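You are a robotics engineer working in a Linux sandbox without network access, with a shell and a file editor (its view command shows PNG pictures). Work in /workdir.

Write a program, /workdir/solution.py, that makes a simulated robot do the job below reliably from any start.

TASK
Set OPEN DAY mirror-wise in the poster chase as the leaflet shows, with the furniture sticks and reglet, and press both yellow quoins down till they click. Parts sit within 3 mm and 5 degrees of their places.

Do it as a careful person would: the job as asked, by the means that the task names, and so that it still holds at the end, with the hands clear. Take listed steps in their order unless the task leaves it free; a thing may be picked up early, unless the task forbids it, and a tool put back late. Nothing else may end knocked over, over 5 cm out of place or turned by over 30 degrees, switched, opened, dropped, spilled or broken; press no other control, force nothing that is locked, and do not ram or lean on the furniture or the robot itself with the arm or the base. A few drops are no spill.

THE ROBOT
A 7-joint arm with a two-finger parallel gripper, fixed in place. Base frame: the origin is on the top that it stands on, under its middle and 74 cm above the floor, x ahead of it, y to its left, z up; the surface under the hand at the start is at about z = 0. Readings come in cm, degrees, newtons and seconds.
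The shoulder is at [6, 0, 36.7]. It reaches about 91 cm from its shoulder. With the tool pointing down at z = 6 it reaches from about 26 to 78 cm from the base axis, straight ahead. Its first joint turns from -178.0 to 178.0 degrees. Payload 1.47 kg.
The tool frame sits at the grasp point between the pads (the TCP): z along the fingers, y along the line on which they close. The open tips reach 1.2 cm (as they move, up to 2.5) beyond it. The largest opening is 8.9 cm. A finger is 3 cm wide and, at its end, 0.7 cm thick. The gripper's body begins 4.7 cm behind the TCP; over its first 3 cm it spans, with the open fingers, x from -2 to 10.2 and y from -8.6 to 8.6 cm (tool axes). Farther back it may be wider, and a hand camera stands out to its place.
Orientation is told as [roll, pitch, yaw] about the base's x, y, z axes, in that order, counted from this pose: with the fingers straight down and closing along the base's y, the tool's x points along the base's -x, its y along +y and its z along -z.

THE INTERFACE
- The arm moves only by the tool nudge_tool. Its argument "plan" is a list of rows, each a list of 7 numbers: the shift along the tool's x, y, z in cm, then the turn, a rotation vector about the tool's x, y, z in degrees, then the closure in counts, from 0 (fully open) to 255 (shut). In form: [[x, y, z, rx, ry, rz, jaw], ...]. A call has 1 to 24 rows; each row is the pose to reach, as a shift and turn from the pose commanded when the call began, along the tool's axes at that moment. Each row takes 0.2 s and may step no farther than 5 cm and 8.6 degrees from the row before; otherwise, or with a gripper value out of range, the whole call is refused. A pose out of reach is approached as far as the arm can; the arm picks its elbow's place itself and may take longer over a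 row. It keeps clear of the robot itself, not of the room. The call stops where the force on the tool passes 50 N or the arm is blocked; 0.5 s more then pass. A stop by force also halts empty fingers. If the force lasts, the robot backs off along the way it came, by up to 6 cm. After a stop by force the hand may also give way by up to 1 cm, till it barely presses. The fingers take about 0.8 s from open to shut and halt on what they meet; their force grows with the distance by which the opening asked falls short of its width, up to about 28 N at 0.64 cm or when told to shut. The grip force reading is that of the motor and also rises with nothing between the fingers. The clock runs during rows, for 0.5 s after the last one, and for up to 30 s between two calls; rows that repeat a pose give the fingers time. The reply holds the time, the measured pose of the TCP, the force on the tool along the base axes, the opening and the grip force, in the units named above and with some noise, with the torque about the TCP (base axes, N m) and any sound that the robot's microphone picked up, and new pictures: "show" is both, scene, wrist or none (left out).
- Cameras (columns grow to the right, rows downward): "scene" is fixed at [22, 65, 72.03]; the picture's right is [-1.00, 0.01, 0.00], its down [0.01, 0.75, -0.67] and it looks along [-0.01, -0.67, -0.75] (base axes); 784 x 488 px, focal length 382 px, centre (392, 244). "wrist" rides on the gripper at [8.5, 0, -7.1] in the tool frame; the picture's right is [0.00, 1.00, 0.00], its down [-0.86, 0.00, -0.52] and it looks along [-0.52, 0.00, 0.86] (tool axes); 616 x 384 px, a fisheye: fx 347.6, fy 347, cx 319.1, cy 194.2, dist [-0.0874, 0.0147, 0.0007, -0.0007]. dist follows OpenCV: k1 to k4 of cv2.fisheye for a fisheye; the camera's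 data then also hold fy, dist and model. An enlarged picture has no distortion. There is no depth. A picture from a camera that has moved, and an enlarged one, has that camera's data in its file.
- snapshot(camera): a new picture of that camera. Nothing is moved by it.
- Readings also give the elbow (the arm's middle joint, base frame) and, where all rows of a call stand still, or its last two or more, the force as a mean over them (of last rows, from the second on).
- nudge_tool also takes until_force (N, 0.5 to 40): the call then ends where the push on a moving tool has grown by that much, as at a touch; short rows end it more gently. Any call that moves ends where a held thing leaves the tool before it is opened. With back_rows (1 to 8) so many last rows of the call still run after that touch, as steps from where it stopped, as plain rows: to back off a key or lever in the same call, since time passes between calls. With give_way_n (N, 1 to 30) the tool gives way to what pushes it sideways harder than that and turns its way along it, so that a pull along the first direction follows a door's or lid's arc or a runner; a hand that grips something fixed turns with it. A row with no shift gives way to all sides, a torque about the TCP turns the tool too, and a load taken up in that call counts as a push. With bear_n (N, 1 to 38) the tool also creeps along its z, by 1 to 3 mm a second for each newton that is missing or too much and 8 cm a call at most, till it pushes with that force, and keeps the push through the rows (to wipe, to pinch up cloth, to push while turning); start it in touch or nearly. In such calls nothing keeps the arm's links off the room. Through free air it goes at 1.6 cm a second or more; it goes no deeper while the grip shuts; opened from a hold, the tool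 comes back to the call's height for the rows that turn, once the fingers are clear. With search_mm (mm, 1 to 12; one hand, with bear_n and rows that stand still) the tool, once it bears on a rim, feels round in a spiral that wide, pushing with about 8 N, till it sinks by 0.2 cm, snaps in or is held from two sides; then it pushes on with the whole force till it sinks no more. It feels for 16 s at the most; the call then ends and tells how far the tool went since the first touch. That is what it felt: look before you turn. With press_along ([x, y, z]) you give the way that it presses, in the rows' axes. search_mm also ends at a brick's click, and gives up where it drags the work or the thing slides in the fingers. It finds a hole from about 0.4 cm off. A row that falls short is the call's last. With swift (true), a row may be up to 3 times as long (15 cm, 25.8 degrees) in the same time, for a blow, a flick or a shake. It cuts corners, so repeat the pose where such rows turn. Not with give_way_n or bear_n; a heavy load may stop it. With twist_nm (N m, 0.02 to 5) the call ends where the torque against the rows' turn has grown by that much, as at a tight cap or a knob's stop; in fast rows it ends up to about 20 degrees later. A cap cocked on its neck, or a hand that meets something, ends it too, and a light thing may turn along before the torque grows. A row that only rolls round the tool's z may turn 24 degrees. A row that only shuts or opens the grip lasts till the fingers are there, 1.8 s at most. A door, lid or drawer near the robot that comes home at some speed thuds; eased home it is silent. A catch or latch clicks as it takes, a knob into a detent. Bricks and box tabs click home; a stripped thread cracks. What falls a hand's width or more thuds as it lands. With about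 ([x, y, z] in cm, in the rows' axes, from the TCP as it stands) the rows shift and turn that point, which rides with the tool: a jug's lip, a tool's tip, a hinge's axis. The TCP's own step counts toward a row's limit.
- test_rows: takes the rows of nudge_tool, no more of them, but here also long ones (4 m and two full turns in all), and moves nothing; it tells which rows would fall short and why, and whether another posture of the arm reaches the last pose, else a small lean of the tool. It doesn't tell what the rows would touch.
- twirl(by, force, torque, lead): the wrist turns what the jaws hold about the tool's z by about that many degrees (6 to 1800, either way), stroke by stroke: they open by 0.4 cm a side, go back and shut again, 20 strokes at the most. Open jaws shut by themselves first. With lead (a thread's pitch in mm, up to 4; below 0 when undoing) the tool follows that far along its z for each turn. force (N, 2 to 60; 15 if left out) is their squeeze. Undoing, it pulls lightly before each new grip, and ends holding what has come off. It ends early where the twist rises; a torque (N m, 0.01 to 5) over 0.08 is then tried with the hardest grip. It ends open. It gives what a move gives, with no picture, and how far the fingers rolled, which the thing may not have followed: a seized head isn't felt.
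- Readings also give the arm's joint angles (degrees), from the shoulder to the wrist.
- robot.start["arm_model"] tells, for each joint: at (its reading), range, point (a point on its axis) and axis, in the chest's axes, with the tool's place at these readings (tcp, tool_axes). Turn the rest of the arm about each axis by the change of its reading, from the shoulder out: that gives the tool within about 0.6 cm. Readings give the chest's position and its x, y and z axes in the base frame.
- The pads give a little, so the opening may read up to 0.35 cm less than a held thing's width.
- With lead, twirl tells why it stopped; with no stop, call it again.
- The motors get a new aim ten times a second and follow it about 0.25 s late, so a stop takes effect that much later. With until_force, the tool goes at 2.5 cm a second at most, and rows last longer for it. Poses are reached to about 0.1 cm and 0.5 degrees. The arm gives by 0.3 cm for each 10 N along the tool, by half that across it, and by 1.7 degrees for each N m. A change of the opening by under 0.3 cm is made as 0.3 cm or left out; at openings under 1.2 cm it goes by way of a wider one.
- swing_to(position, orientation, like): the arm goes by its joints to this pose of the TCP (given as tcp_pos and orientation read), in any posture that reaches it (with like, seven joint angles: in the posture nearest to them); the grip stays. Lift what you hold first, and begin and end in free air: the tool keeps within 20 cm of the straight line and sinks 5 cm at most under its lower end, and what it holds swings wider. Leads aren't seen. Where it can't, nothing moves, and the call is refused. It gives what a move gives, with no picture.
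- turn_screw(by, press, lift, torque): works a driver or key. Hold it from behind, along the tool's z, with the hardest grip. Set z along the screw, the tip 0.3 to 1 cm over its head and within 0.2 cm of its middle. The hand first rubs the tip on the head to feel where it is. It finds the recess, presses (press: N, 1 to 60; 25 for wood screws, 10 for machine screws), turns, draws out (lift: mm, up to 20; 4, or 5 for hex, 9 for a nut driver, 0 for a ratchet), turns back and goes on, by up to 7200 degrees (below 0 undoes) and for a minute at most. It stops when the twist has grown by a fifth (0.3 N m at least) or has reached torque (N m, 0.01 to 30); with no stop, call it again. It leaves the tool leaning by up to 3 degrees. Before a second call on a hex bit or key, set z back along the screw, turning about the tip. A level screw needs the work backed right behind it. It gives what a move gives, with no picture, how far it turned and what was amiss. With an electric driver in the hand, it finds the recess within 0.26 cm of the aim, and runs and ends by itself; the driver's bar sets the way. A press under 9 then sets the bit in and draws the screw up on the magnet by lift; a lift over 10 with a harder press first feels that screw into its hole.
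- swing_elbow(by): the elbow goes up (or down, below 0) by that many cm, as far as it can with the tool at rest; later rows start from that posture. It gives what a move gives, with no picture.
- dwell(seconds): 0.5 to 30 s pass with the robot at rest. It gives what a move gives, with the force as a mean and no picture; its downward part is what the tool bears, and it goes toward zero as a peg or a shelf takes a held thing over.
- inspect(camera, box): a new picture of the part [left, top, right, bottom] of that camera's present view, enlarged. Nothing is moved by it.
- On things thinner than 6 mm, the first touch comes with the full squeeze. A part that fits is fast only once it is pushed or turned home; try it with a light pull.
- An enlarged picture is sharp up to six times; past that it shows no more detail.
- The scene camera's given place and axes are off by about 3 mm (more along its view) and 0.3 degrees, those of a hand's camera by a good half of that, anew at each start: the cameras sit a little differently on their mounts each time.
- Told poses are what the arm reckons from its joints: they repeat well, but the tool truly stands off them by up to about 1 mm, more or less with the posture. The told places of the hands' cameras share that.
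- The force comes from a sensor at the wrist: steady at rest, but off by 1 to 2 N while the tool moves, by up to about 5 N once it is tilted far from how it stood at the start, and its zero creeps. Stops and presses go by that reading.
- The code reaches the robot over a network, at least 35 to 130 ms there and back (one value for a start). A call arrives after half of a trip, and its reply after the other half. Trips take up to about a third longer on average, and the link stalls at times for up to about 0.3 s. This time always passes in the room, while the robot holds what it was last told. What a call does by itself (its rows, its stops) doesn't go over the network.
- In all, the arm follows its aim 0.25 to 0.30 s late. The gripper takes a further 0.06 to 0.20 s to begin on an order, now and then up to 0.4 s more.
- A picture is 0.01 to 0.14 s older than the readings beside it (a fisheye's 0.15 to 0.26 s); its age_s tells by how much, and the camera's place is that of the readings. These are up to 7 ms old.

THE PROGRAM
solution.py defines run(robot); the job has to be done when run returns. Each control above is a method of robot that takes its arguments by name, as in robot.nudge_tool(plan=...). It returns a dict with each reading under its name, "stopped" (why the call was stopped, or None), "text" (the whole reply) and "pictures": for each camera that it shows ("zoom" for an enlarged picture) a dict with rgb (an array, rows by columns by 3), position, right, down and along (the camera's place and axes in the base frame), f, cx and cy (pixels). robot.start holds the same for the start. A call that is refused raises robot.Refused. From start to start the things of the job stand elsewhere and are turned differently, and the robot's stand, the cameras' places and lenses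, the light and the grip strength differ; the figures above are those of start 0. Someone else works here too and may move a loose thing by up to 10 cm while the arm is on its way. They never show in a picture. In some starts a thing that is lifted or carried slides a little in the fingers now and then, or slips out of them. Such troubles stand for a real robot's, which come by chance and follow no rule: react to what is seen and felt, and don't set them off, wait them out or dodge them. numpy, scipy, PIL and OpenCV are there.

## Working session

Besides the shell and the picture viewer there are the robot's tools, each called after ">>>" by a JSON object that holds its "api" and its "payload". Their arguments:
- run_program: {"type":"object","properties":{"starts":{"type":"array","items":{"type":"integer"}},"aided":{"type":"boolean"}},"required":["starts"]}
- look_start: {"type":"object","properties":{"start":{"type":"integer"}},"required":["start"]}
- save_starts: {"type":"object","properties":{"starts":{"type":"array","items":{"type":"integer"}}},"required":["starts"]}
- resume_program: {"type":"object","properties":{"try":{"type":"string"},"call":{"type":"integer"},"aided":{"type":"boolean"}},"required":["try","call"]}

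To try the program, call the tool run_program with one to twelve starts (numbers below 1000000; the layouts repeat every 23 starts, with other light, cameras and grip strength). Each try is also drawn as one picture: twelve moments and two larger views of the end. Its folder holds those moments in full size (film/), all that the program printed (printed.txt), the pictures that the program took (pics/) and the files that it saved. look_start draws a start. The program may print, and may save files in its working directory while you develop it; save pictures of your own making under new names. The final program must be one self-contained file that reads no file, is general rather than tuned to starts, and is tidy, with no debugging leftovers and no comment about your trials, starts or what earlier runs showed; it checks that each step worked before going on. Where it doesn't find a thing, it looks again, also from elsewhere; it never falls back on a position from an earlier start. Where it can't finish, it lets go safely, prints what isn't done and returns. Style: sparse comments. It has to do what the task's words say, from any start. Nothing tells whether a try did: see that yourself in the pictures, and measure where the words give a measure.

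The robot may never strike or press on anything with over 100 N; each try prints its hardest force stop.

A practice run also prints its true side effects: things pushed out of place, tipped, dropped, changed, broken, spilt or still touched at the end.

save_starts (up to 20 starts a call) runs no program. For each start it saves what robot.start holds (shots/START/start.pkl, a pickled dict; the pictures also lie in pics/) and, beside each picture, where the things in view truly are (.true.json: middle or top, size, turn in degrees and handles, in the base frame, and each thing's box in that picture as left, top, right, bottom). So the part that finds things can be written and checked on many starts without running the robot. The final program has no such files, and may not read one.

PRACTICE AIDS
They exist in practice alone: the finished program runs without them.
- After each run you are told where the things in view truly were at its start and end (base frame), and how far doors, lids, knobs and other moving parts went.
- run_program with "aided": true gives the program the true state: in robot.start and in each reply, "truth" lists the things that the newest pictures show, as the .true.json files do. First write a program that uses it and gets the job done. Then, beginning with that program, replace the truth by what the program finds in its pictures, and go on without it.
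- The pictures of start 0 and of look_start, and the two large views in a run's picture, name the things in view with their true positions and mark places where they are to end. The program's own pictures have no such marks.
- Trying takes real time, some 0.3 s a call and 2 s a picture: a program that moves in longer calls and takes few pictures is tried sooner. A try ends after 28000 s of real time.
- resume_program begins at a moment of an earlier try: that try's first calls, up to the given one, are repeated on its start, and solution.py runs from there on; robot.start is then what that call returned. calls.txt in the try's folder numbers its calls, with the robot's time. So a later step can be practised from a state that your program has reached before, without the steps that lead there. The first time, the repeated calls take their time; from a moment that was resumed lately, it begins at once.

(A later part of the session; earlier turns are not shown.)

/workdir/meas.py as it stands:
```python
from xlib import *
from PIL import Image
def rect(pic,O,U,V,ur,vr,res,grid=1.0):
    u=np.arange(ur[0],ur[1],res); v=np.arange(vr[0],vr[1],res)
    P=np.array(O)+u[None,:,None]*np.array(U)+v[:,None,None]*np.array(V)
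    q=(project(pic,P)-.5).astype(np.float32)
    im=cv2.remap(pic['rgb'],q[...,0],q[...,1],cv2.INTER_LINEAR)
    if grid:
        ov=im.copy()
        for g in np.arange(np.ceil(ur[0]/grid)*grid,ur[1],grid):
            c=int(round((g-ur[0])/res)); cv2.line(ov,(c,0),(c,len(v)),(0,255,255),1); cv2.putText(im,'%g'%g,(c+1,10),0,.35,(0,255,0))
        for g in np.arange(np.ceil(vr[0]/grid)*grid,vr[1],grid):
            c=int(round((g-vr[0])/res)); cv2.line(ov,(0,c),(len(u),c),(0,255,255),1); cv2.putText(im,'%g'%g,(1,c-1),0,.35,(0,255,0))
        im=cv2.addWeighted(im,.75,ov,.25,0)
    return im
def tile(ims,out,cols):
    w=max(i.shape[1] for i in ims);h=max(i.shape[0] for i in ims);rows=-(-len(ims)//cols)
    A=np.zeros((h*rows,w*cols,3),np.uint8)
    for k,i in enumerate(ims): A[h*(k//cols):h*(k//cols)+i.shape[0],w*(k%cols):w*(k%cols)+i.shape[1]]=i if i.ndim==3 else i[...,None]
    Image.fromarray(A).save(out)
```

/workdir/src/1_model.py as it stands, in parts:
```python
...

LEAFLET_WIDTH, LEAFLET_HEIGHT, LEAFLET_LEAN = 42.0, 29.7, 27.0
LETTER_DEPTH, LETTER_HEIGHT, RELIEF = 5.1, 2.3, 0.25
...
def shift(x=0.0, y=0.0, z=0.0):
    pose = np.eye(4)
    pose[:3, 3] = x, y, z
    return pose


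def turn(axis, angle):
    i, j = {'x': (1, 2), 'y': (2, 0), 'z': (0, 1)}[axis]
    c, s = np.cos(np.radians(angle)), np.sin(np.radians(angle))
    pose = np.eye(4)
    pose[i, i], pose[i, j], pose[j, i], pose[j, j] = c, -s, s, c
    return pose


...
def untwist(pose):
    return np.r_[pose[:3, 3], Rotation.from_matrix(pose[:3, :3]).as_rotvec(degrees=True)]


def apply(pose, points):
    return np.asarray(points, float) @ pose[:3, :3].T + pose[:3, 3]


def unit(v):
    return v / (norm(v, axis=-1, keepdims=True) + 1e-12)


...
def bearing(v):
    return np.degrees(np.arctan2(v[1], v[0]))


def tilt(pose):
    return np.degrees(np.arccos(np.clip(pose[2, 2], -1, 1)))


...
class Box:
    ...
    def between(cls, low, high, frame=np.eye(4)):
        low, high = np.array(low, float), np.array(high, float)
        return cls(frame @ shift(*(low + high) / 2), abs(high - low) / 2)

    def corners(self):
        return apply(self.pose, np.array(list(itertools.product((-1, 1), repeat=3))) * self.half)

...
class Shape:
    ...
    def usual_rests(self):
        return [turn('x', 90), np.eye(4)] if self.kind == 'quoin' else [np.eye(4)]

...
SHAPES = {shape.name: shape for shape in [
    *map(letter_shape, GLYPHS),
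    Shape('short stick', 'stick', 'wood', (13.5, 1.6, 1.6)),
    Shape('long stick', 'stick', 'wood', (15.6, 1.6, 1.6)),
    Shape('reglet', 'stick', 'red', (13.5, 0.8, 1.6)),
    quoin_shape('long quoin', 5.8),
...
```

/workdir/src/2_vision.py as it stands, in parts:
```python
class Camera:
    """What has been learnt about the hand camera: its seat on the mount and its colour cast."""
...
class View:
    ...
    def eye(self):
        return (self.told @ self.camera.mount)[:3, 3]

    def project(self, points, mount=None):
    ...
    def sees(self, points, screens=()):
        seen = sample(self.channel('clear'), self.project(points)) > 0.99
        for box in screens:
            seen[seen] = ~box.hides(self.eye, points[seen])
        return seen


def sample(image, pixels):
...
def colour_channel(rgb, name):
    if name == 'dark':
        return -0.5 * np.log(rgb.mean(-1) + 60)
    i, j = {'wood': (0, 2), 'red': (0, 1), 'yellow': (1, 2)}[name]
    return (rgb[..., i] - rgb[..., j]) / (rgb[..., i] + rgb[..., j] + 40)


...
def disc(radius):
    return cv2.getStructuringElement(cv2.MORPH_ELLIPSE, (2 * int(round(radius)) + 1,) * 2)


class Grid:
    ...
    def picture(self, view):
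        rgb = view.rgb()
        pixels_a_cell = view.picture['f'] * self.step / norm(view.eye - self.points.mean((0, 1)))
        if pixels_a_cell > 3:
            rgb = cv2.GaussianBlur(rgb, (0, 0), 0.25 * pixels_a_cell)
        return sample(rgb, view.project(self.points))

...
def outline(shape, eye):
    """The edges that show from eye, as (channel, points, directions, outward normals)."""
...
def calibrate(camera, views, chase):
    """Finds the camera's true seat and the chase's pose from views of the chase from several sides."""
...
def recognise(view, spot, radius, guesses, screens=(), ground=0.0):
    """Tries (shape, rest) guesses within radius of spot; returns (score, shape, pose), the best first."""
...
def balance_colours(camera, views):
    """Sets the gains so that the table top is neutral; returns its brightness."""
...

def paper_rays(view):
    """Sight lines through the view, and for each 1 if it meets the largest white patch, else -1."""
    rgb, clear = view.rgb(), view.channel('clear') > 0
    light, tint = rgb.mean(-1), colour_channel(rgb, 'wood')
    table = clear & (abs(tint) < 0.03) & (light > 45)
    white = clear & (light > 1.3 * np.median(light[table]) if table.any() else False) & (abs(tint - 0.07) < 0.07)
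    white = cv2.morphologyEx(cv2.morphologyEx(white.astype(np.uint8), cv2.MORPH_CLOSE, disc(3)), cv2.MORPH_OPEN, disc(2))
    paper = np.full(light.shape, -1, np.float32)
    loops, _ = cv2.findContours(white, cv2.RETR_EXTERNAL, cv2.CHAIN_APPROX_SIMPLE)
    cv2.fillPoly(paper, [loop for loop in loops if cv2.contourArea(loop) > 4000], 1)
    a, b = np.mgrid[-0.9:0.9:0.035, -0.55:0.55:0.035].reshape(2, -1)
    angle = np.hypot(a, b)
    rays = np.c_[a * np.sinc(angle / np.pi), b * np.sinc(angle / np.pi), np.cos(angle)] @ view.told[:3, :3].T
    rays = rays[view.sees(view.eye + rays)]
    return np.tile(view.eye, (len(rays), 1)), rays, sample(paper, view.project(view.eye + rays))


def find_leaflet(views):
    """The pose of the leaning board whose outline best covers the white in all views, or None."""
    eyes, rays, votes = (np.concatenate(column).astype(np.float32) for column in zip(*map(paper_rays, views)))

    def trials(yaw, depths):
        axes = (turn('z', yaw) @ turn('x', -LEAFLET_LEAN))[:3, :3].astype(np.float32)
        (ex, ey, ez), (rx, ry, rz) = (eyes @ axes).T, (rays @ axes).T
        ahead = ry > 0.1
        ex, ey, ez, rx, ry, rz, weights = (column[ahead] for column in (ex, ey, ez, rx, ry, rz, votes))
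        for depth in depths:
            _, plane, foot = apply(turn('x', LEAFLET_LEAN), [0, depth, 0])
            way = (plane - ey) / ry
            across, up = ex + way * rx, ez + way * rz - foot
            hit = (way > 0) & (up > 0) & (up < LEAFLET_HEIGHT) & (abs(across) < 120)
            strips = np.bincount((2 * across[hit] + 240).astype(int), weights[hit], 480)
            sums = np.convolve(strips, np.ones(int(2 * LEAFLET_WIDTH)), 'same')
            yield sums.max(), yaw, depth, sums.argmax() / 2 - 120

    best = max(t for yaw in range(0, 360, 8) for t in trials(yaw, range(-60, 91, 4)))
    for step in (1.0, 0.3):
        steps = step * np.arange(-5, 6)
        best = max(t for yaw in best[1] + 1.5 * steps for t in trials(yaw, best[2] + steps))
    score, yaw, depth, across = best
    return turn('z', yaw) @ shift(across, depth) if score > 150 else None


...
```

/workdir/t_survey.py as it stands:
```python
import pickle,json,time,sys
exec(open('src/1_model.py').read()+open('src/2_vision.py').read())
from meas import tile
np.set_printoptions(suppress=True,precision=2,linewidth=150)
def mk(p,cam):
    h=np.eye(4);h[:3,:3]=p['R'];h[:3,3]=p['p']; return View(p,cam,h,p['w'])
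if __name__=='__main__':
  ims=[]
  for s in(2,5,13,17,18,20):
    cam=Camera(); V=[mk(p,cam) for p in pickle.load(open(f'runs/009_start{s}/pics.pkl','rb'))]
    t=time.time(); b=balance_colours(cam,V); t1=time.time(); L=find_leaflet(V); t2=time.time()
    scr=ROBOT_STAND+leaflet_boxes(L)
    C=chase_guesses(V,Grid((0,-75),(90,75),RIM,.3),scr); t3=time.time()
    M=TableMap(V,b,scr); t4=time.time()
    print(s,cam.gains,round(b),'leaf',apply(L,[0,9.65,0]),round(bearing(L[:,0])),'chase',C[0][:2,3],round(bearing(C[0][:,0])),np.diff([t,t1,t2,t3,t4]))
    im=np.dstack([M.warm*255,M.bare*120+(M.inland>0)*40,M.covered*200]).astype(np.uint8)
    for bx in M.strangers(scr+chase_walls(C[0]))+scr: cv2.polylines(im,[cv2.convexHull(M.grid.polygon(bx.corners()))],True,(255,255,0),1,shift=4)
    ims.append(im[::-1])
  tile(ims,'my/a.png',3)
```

View /workdir/my/a.png

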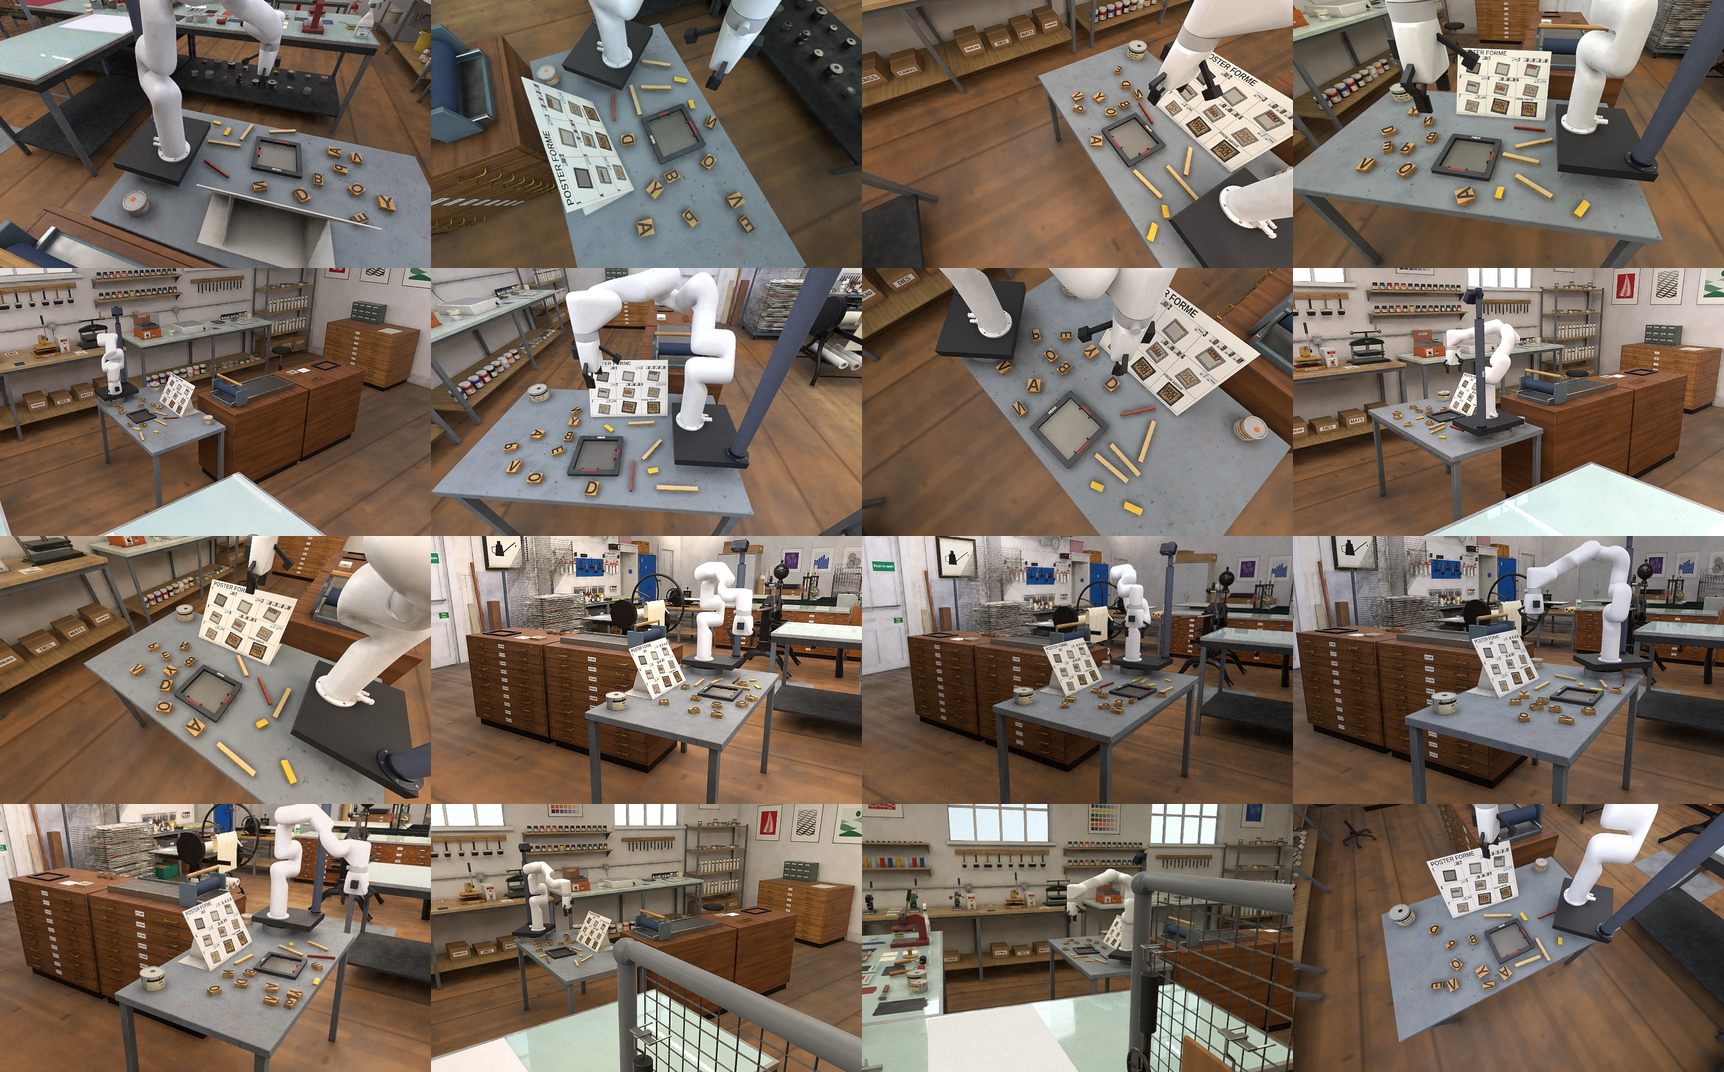

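```bash
cd /workdir && cat > /tmp/v.py <<'E'
import sys; sys.path.insert(0,'/workdir')
from t_survey import *
ims=[]
for s,tr,idx in ((13,(5.4,-59.8,134),(0,1,9)),(18,(41.7,-24.6,-177),(3,4,5))):
    cam=Camera(); V=[mk(p,cam) for p in pickle.load(open(f'runs/009_start{s}/pics.pkl','rb'))]
    balance_colours(cam,V); L=find_leaflet(V); T=shift(*tr[:2])@turn('z',tr[2])@shift(0,-9.65)
    for i in idx:
        v=V[i]; im=v.picture['rgb'].copy()
        e,r,w=paper_rays(v)
        for p,ww in zip(v.project(e+r),w): cv2.circle(im,tuple(p.astype(int)),1,(0,255,0) if ww>0 else (0,0,0),-1)
        for P,c in ((L,(255,0,0)),(T,(0,0,255))):
            pts=Box.between((-21,0,0),(21,0,29.7),P@turn('x',-27)).corners()[[0,1,5,4]]
            pts=np.concatenate([np.linspace(a,b,20) for a,b in zip(pts,np.roll(pts,-1,0))])
            cv2.polylines(im,[v.project(pts).astype(np.int32)],True,c,1)
        ims.append(im)
tile(ims,'my/a.png',3)
E
python3 /tmp/v.py
```

```text
(no output)
```

View /workdir/my/a.png

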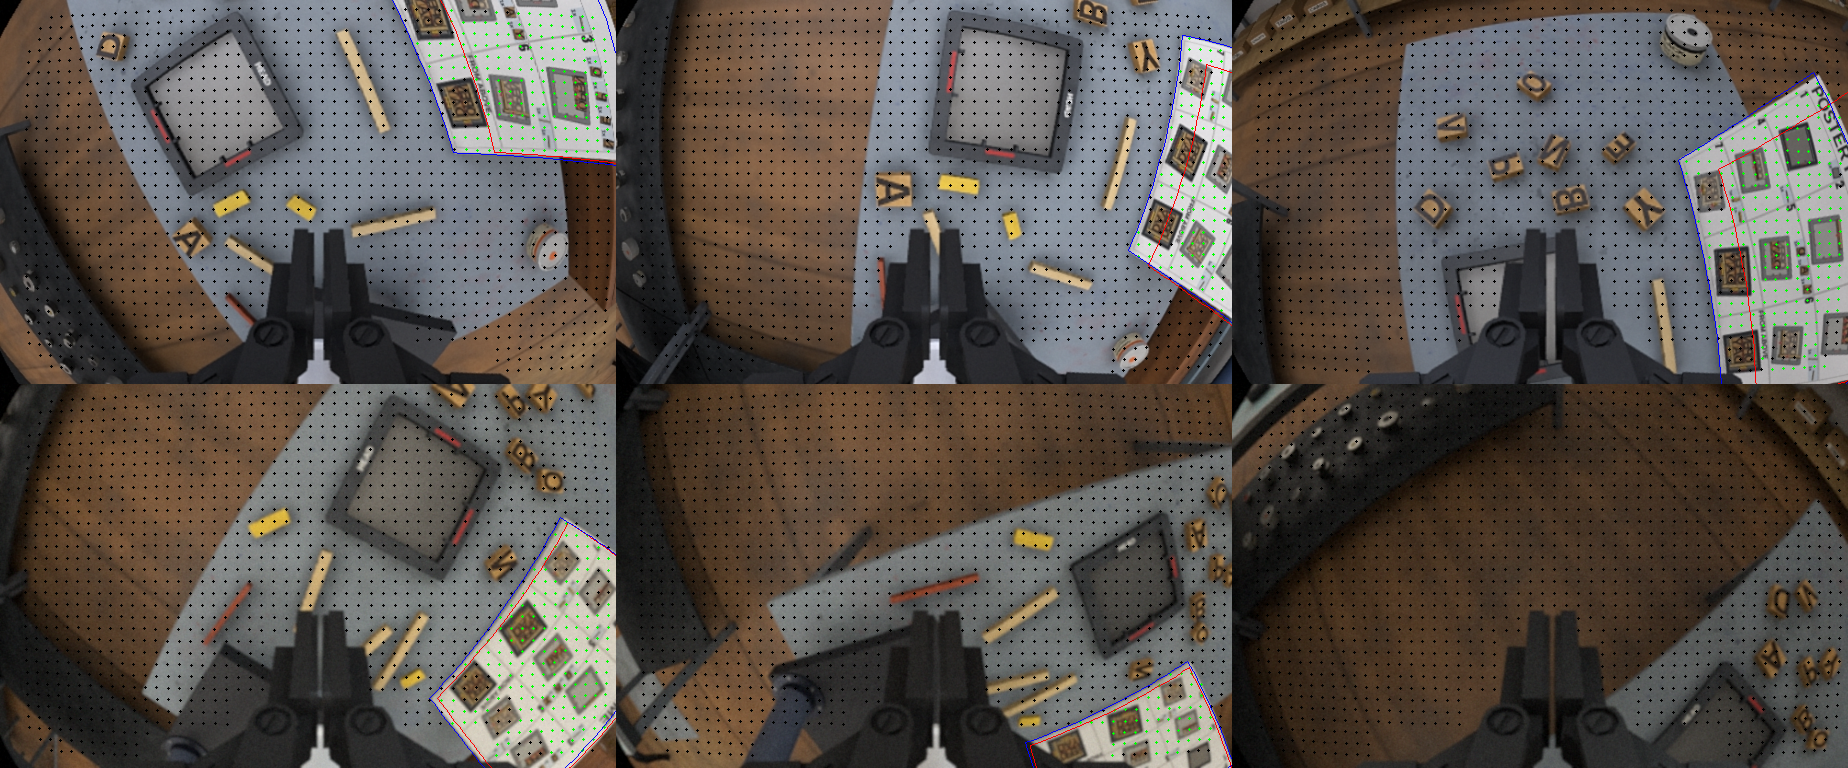

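```bash
cd /workdir && python3 - <<'E'
s=open('src/2_vision.py').read()
a=s.index('def paper_rays'); b=s.index('def find_leaflet')
new='''def paper_rays(view):
    """Sight lines through the view, and for each 1 if it meets a large white sheet, else -1."""
    y, x = np.mgrid[-0.65:0.65:0.005, -1.3:1.3:0.005]
    rays = np.stack([x, y, np.ones_like(x)], -1) @ view.told[:3, :3].T
    rgb, clear = sample(view.rgb(), view.project(view.eye + rays)), view.sees(view.eye + rays)
    light, tint = rgb.mean(-1), colour_channel(rgb, 'wood')
    table = np.median(np.r_[light[clear & (abs(tint) < 0.03) & (light > 45)], 120])
    white = clear & (light > 1.25 * table) & (abs(tint - 0.07) < 0.07)
    loops, _ = cv2.findContours(cv2.morphologyEx(white.astype(np.uint8), cv2.MORPH_CLOSE, disc(1)),
                                cv2.RETR_EXTERNAL, cv2.CHAIN_APPROX_SIMPLE)
    paper = np.full(light.shape, -1, np.float32)
    for loop in loops:
        if cv2.contourArea(loop) > 2500:
            cv2.fillConvexPoly(paper, cv2.convexHull(loop), 1)
    rays, paper = (field[::6, ::6][clear[::6, ::6]] for field in (rays, paper))
    return np.tile(view.eye, (len(rays), 1)), unit(rays), paper


'''
open('src/2_vision.py','w').write(s[:a]+new+s[b:])
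E
python3 t_survey.py; grep -h -o "leaflet[^;]*" runs/009_start{2,5,20}/*.txt | head; ls runs/009_start2
```

```text
2 [1.05 0.98 0.98] 104 leaf [ 10.45 -42.24   0.  ] 140 chase [ 39.3 -19.5] 135 [0.36 0.55 1.26 0.85]
5 [0.99 1.02 1.  ] 138 leaf [52.04 43.73  0.  ] -3 chase [50.1  5.1] 0 [0.3  0.48 1.2  0.83]
13 [1.07 1.01 0.93] 127 leaf [  5.31 -59.8    0.  ] 134 chase [ 34.2 -31.8] 138 [0.29 0.47 1.14 0.82]
17 [1.07 1.02 0.92] 124 leaf [60.04  6.2   0.  ] -136 chase [33.6 30.9] -135 [0.28 0.47 1.13 0.82]
18 [1.01 0.99 1.  ] 119 leaf [ 42.15 -26.5    0.  ] -177 chase [47.1 11.1] 9 [0.29 0.47 1.14 0.8 ]
20 [0.97 0.98 1.05] 134 leaf [ 48.04 -28.01   0.  ] -176 chase [47.7  8.4] 174 [0.29 0.48 1.16 0.79]
calls.txt
film
film.png
pics
pics.pkl
printed.txt
solution.py
```

```bash
cd /workdir && python3 - <<'E'
import json,glob
for s in (2,5,20):
    for f in glob.glob(f'/workdir/shots/{s}/pics/*.true.json'):
        d=json.load(open(f))
        d=d if isinstance(d,list) else d.get('things',d)
        for t in d:
            if 'leaflet' in str(t.get('name','')): print(s,t)
E
sed -i 's/for s,tr,idx in .*/for s,tr,idx in ((5,(52,43,-3),(3,4,5)),(18,(41.7,-24.6,-177),(1,2,3)),(17,(59.3,7.6,-138),(2,3,7))):/' /tmp/v.py; python3 /tmp/v.py
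```

```text
(no output)
```

View /workdir/my/a.png

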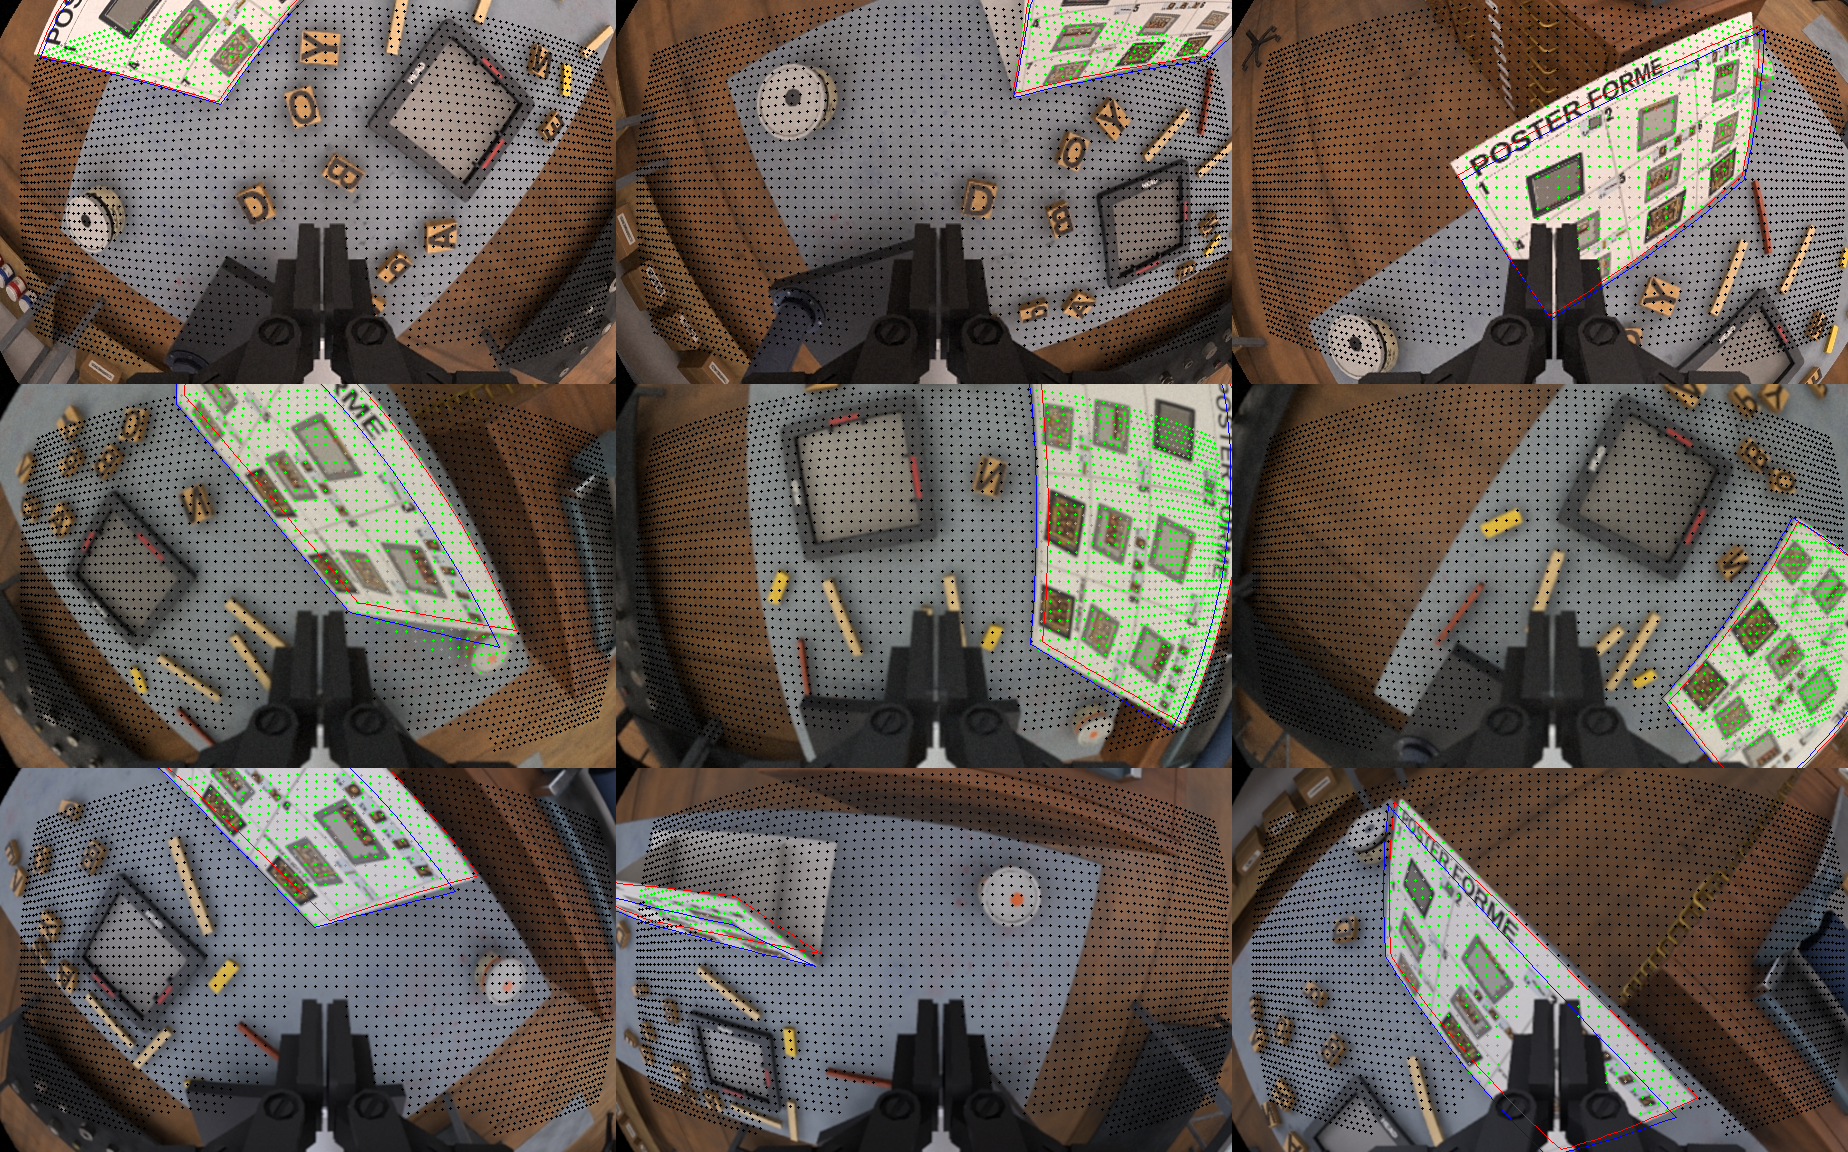

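```bash
cd /workdir && cat > /tmp/v2.py <<'E'
import sys; sys.path.insert(0,'/workdir')
from t_survey import *
from scipy.optimize import minimize
D=[]
for s,tr in ((13,(5.4,-59.8,134)),(18,(41.7,-24.6,-177)),(17,(59.3,7.6,-138)),(2,(11.8,-40.6,140))):
    cam=Camera(); V=[mk(p,cam) for p in pickle.load(open(f'runs/009_start{s}/pics.pkl','rb'))]
    balance_colours(cam,V)
    D.append((tr,[np.concatenate(c) for c in zip(*map(paper_rays,V))]))
def sc(d,lean,H,foot):
    tr,(e,r,w)=d; T=shift(*tr[:2])@turn('z',tr[2])@shift(0,foot)@turn('x',-lean)
    e=apply(inv(T),e); r=r@T[:3,:3]; t=-e[:,1]/r[:,1]; p=e+t[:,None]*r
    return w[(t>0)&(abs(p[:,0])<21)&(p[:,2]>0)&(p[:,2]<H)].sum()
for dd in [[d] for d in D]+[D]:
  print(max((sum(sc(d,l,H,f) for d in dd),l,H,f) for l in range(24,40) for H in np.arange(28,35,.5) for f in np.arange(-11,-8,.4)))
E
python3 /tmp/v2.py
```

```text
(np.float32(2305.0), 30, np.float64(30.5), np.float64(-9.799999999999999))
(np.float32(3817.0), 30, np.float64(30.5), np.float64(-9.399999999999999))
(np.float32(3704.0), 31, np.float64(30.5), np.float64(-9.799999999999999))
(np.float32(2955.0), 30, np.float64(31.0), np.float64(-9.799999999999999))
(np.float32(12719.0), 30, np.float64(30.5), np.float64(-9.399999999999999))
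```

```bash
cd /workdir && sed -i 's/= 42.0, 29.7, 27.0/= 42.0, 30.6, 30.0/' src/1_model.py && python3 t_survey.py && cat > t_rec.py <<'E'
from t_survey import *
cam=Camera()
P=pickle.load(open('runs/006_start7/pics.pkl','rb'))
print([(p['tag'],p['box'] is not None) for p in P])
balance_colours(cam,[mk(p,cam) for p in P if p['tag'].startswith('surv')]); print(cam.gains)
Q=pickle.load(open('runs/008_start7/pics.pkl','rb'))
print([(p['tag'],p['box'] is not None,p['p'].round()) for p in Q])
import glob
T={}
for f in glob.glob('shots/7/pics/*.true.json'):
    d=json.load(open(f)); d=d if isinstance(d,list) else d['things']
    for t in d: T[t['name'],tuple(t['centre'])]=t
for k,t in T.items(): print(t)
E
python3 t_rec.py
```

```text
2 [1.05 0.98 0.98] 104 leaf [ 11.54 -40.93   0.  ] 140 chase [ 39.3 -19.5] 135 [0.37 0.56 1.24 0.83]
5 [0.99 1.02 1.  ] 138 leaf [51.84 43.36  0.  ] -1 chase [50.1  5.1] 0 [0.29 0.49 1.16 0.82]
13 [1.07 1.01 0.93] 127 leaf [  5.44 -59.71   0.  ] 134 chase [ 34.2 -31.8] 138 [0.29 0.48 1.17 0.84]
17 [1.07 1.02 0.92] 124 leaf [59.08  7.48  0.  ] -138 chase [33.6 30.9] -135 [0.29 0.48 1.15 0.8 ]
18 [1.01 0.99 1.  ] 119 leaf [ 42.1  -24.87   0.  ] -178 chase [47.1 11.1] 9 [0.29 0.48 1.15 0.79]
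20 [0.97 0.98 1.05] 134 leaf [ 48.48 -27.11   0.  ] -179 chase [47.7  8.4] 174 [0.27 0.46 1.09 0.79]
[('survey', False), ('survey', False), ('survey', False), ('survey', False), ('leaf', False), ('leaf', True), ('a', True), ('aside', True), ('y', True), ('yside', True), ('b', True), ('n', True), ('e', True), ('o', True), ('v', True), ('p', True), ('d', True), ('thin reglet', False), ('thin reglet', True), ('short furniture stick', False), ('short furniture stick', True), ('long quoin', False), ('long quoin', True), ('plate', False)]
[1.02 0.99 0.99]
[('wide', False, array([53., 14., 29.])), ('chase', True, array([53., 14., 29.])), ('wide', False, array([45., 14., 14.])), ('chase', True, array([45., 14., 14.])), ('wide', False, array([40., 19., 14.])), ('chase', True, array([40., 19., 14.])), ('wide', False, array([35., 16., 26.])), ('chase', True, array([35., 16., 26.])), ('wide', False, array([37., 16., 15.])), ('chase', True, array([37., 16., 15.])), ('wide', False, array([39., 19.,  9.])), ('chase', True, array([39., 19.,  9.])), ('wide', False, array([32., 15.,  7.])), ('chase', True, array([32., 15.,  7.])), ('wide', False, array([40.,  9., 14.])), ('chase', True, array([40.,  9., 14.])), ('wide', False, array([45., 16., 24.])), ('chase', True, array([45., 16., 24.])), ('wide', False, array([35., 15., 18.])), ('chase', True, array([35., 15., 18.])), ('tip', True, array([35., 15., 18.])), ('tip', True, array([35., 15., 18.])), ('tip', True, array([35., 14., 18.])), ('tip', True, array([35., 14., 18.])), ('tip', True, array([35., 14., 18.]))]
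{'name': 'poster chase', 'centre': [40.5, 14.5, 1.0], 'size': [20.9, 20.1, 2.0], 'yaw': 179.0, 'tilt': 0, 'foot_top_z': [0.0, 2.0], 'box': [346, 317, 450, 405]}
{'name': 'letter o block', 'centre': [74.0, 8.2, 1.2], 'size': [3.7, 5.1, 2.3], 'yaw': 143.0, 'tilt': 0, 'foot_top_z': [0.0, 2.3], 'box': [247, 314, 275, 340]}
{'name': 'letter p block', 'centre': [84.5, 22.7, 1.2], 'size': [3.2, 5.1, 2.3], 'yaw': 172.0, 'tilt': 0, 'foot_top_z': [0.0, 2.3], 'box': [174, 365, 205, 394]}
{'name': 'letter e block', 'centre': [65.5, 20.5, 1.2], 'size': [2.9, 5.1, 2.3], 'yaw': -28.0, 'tilt': 0, 'foot_top_z': [0.0, 2.3], 'box': [268, 360, 296, 390]}
{'name': 'letter n block', 'centre': [53.8, -2.0, 1.2], 'size': [3.6, 5.1, 2.3], 'yaw': 80.0, 'tilt': 0, 'foot_top_z': [0.0, 2.3], 'box': [339, 290, 363, 309]}
{'name': 'letter d block', 'centre': [84.1, 4.9, 1.2], 'size': [4.2, 5.1, 2.3], 'yaw': -141.0, 'tilt': 0, 'foot_top_z': [0.0, 2.3], 'box': [213, 302, 238, 328]}
{'name': 'letter a block', 'centre': [45.4, 29.4, 1.2], 'size': [4.7, 5.1, 2.3], 'yaw': -99.0, 'tilt': 0, 'foot_top_z': [0.0, 2.3], 'box': [356, 404, 388, 438]}
{'name': 'letter y block', 'centre': [57.2, 21.6, 1.2], 'size': [4.5, 5.1, 2.3], 'yaw': 170.0, 'tilt': 0, 'foot_top_z': [0.0, 2.3], 'box': [304, 366, 334, 397]}
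{'name': 'short furniture stick', 'centre': [19.9, 16.0, 0.8], 'size': [13.5, 1.6, 1.6], 'yaw': -127.0, 'tilt': 0, 'foot_top_z': [0.0, 1.6], 'box': [475, 344, 512, 393]}
{'name': 'short furniture stick', 'centre': [25.8, -5.1, 0.8], 'size': [13.5, 1.6, 1.6], 'yaw': -65.0, 'tilt': 0, 'foot_top_z': [0.0, 1.6], 'box': [444, 277, 475, 317]}
{'name': 'thin reglet', 'centre': [42.1, -3.2, 0.8], 'size': [13.5, 0.8, 1.6], 'yaw': -149.0, 'tilt': 0, 'foot_top_z': [0.0, 1.6], 'box': [372, 288, 420, 311]}
{'name': 'long furniture stick', 'centre': [19.4, -0.9, 0.8], 'size': [15.6, 1.6, 1.6], 'yaw': 88.0, 'tilt': 0, 'foot_top_z': [0.0, 1.6], 'box': [479, 286, 493, 336]}
{'name': 'long quoin', 'centre': [10.7, 25.3, 0.6], 'size': [5.8, 1.3, 2.1], 'yaw': -74.0, 'tilt': 90, 'foot_top_z': [0.0, 1.3], 'box': [537, 395, 563, 427]}
{'name': 'short quoin', 'centre': [26.5, 30.9, 0.6], 'size': [1.3, 4.2, 2.1], 'yaw': -42.0, 'tilt': 90, 'foot_top_z': [0.0, 1.3], 'box': [461, 423, 483, 448]}
{'name': 'leaflet', 'centre': [41.0, -23.4, 13.3], 'size': [42.0, 19.3, 26.5], 'yaw': 180.0, 'tilt': 0, 'foot_top_z': [0.0, 26.5], 'box': [328, 162, 484, 276]}
{'name': 'letter b block', 'centre': [58.0, 5.9, 1.2], 'size': [3.4, 5.1, 2.3], 'yaw': -176.0, 'tilt': 0, 'foot_top_z': [0.0, 2.3], 'box': [321, 312, 338, 334]}
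```

```bash
cd /workdir && cat > t_rec.py <<'E'
from t_survey import *
cam=Camera()
P=pickle.load(open('runs/006_start7/pics.pkl','rb'))
balance_colours(cam,[mk(p,cam) for p in P if p['tag'].startswith('surv')])
Q=pickle.load(open('runs/008_start7/pics.pkl','rb'))
Z=[p for p in Q if p['tag']=='chase']
for sel in (range(10),(0,2,5,7),(1,3,6,8),(0,1,2),(4,6,9,7)):
    cam.mount=np.eye(4); t=time.time()
    ch,share=calibrate(cam,[mk(Z[i],cam) for i in sel],shift(40.9,14.1)@turn('z',180))
    print(untwist(cam.mount),ch[:3,3],bearing(ch[:,0]),share,time.time()-t)
cam.mount=np.eye(4);ch,share=calibrate(cam,[mk(p,cam) for p in Z],shift(40.9,14.1)@turn('z',180))
T=dict(a=(45.4,29.4,-99),y=(57.2,21.6,170),b=(58,5.9,-176),n=(53.8,-2,80),e=(65.5,20.5,-28),o=(74,8.2,143),p=(84.5,22.7,172),d=(84.1,4.9,-141))
T.update({'aside':T['a'],'yside':T['y'],'thin reglet':(42.1,-3.2,-149),'short furniture stick':(25.8,-5.1,-65),'long quoin':(10.7,25.3,-74)})
G=[(s,r) for s in SHAPES.values() for r in s.usual_rests()]
ims=[]
def draw(v,sh,pose,im=None):
    im=v.picture['rgb'].copy() if im is None else im
    for _,pts,_,_ in outline(sh,apply(inv(pose),v.eye)):
        for q in v.project(apply(pose,pts)): cv2.circle(im,tuple(((q-.5)*16).astype(int)),16,(0,255,0),-1,shift=4)
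    return im
for p in P:
    if p['tag'] in T and p['box'] is not None:
        v=mk(p,cam); tr=T[p['tag']]; t=time.time()
        R=recognise(v,np.array(tr[:2])+.8,2.0,G)
        print(p['tag'],tr,'%.2fs'%(time.time()-t),[(round(s,2),sh.name,po[:2,3].round(2).tolist(),round(bearing(po[:,0]),1),round(tilt(po))) for s,sh,po in R[:3]])
        if R: ims.append(draw(v,*R[0][1:]))
tile([cv2.resize(i,None,fx=.75,fy=.75) for i in ims],'my/a.png',4)
E
python3 t_rec.py | sed 's/np.float64//g'
```

```text
[-0.13  0.29 -0.28 -0.1  -0.06  0.04] [40.51 14.48 -0.02] 178.62031614466517 0.7982209737827716 0.2890176773071289
[-0.12  0.3  -0.32 -0.08 -0.06 -0.02] [40.53 14.46 -0.  ] 178.70094248127782 0.74625 0.1096956729888916
[-0.11  0.3  -0.29 -0.09 -0.06  0.03] [40.5  14.46 -0.  ] 178.57423971767338 0.8046783625730994 0.11368894577026367
[-0.12  0.3  -0.31 -0.09 -0.06  0.  ] [40.53 14.46 -0.  ] 178.67587883066628 0.7282958199356914 0.09193944931030273
[-0.13  0.3  -0.28 -0.05 -0.05  0.01] [40.5  14.5  -0.01] 178.67726282470147 0.7727272727272727 0.1196908950805664
a (45.4, 29.4, -99) 0.46s [((0.93), 'A', [45.32, 29.31], (-99.2), 0), ((0.45), 'Y', [45.3, 29.2], (80.8), 0), ((0.44), 'V', [45.28, 29.05], (81.3), 0)]
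aside (45.4, 29.4, -99) 0.46s [((0.89), 'A', [45.36, 29.3], (-99.3), 0), ((0.53), 'Y', [45.37, 29.41], (80.7), 0), ((0.53), 'V', [45.45, 29.33], (77.0), 0)]
y (57.2, 21.6, 170) 0.46s [((0.95), 'Y', [57.19, 21.51], (169.9), 0), ((0.45), 'V', [56.94, 21.55], (170.0), 0), ((0.41), 'D', [58.84, 21.93], (9.1), 0)]
yside (57.2, 21.6, 170) 0.46s [((0.92), 'Y', [57.15, 21.51], (169.8), 0), ((0.54), 'V', [56.94, 21.55], (169.8), 0), ((0.49), 'A', [57.04, 21.52], (-10.1), 0)]
b (58, 5.9, -176) 0.45s [((0.91), 'B', [57.95, 5.9], (-176.0), 0), ((0.58), 'B', [57.95, 5.9], (3.9), 0), ((0.54), 'P', [57.85, 5.89], (-176.0), 0)]
n (53.8, -2, 80) 0.45s [((0.92), 'N', [53.71, -2.17], (79.7), 0), ((0.38), 'E', [55.46, -3.22], (-10.1), 0), ((0.36), 'P', [54.62, -0.3], (52.6), 0)]
e (65.5, 20.5, -28) 0.45s [((0.92), 'E', [65.44, 20.49], (-27.5), 0), ((0.67), 'E', [64.71, 20.88], (152.5), 0), ((0.54), 'B', [65.22, 20.6], (-27.6), 0)]
o (74, 8.2, 143) 0.45s [((0.92), 'O', [73.95, 8.1], (142.6), 0), ((0.53), 'D', [73.76, 8.24], (142.6), 0), ((0.52), 'D', [74.14, 7.95], (-37.4), 0)]
p (84.5, 22.7, 172) 0.45s [((0.93), 'P', [84.46, 22.61], (172.3), 0), ((0.49), 'P', [85.78, 25.72], (-8.3), 0), ((0.47), 'B', [85.27, 21.64], (-97.8), 0)]
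d (84.1, 4.9, -141) 0.45s [((0.92), 'D', [84.15, 4.62], (-141.1), 0), ((0.62), 'E', [83.62, 4.2], (-141.2), 0), ((0.56), 'D', [84.13, 4.62], (38.7), 0)]
thin reglet (42.1, -3.2, -149) 0.11s [((0.88), 'reglet', [42.1, -3.11], (30.9), 0)]
short furniture stick (25.8, -5.1, -65) 0.41s [((0.1), 'long stick', [24.65, -2.5], (141.0), 0), ((0.09), 'short stick', [24.5, -2.2], (150.0), 0), ((0.0), 'A', [26.75, -2.2], (45.0), 0)]
long quoin (10.7, 25.3, -74) 0.19s [((0.88), 'long quoin', [10.71, 25.31], (-74.2), 90), ((0.79), 'long quoin', [10.67, 25.3], (105.9), 90), ((0.77), 'short quoin', [10.5, 26.08], (-74.1), 90)]
```

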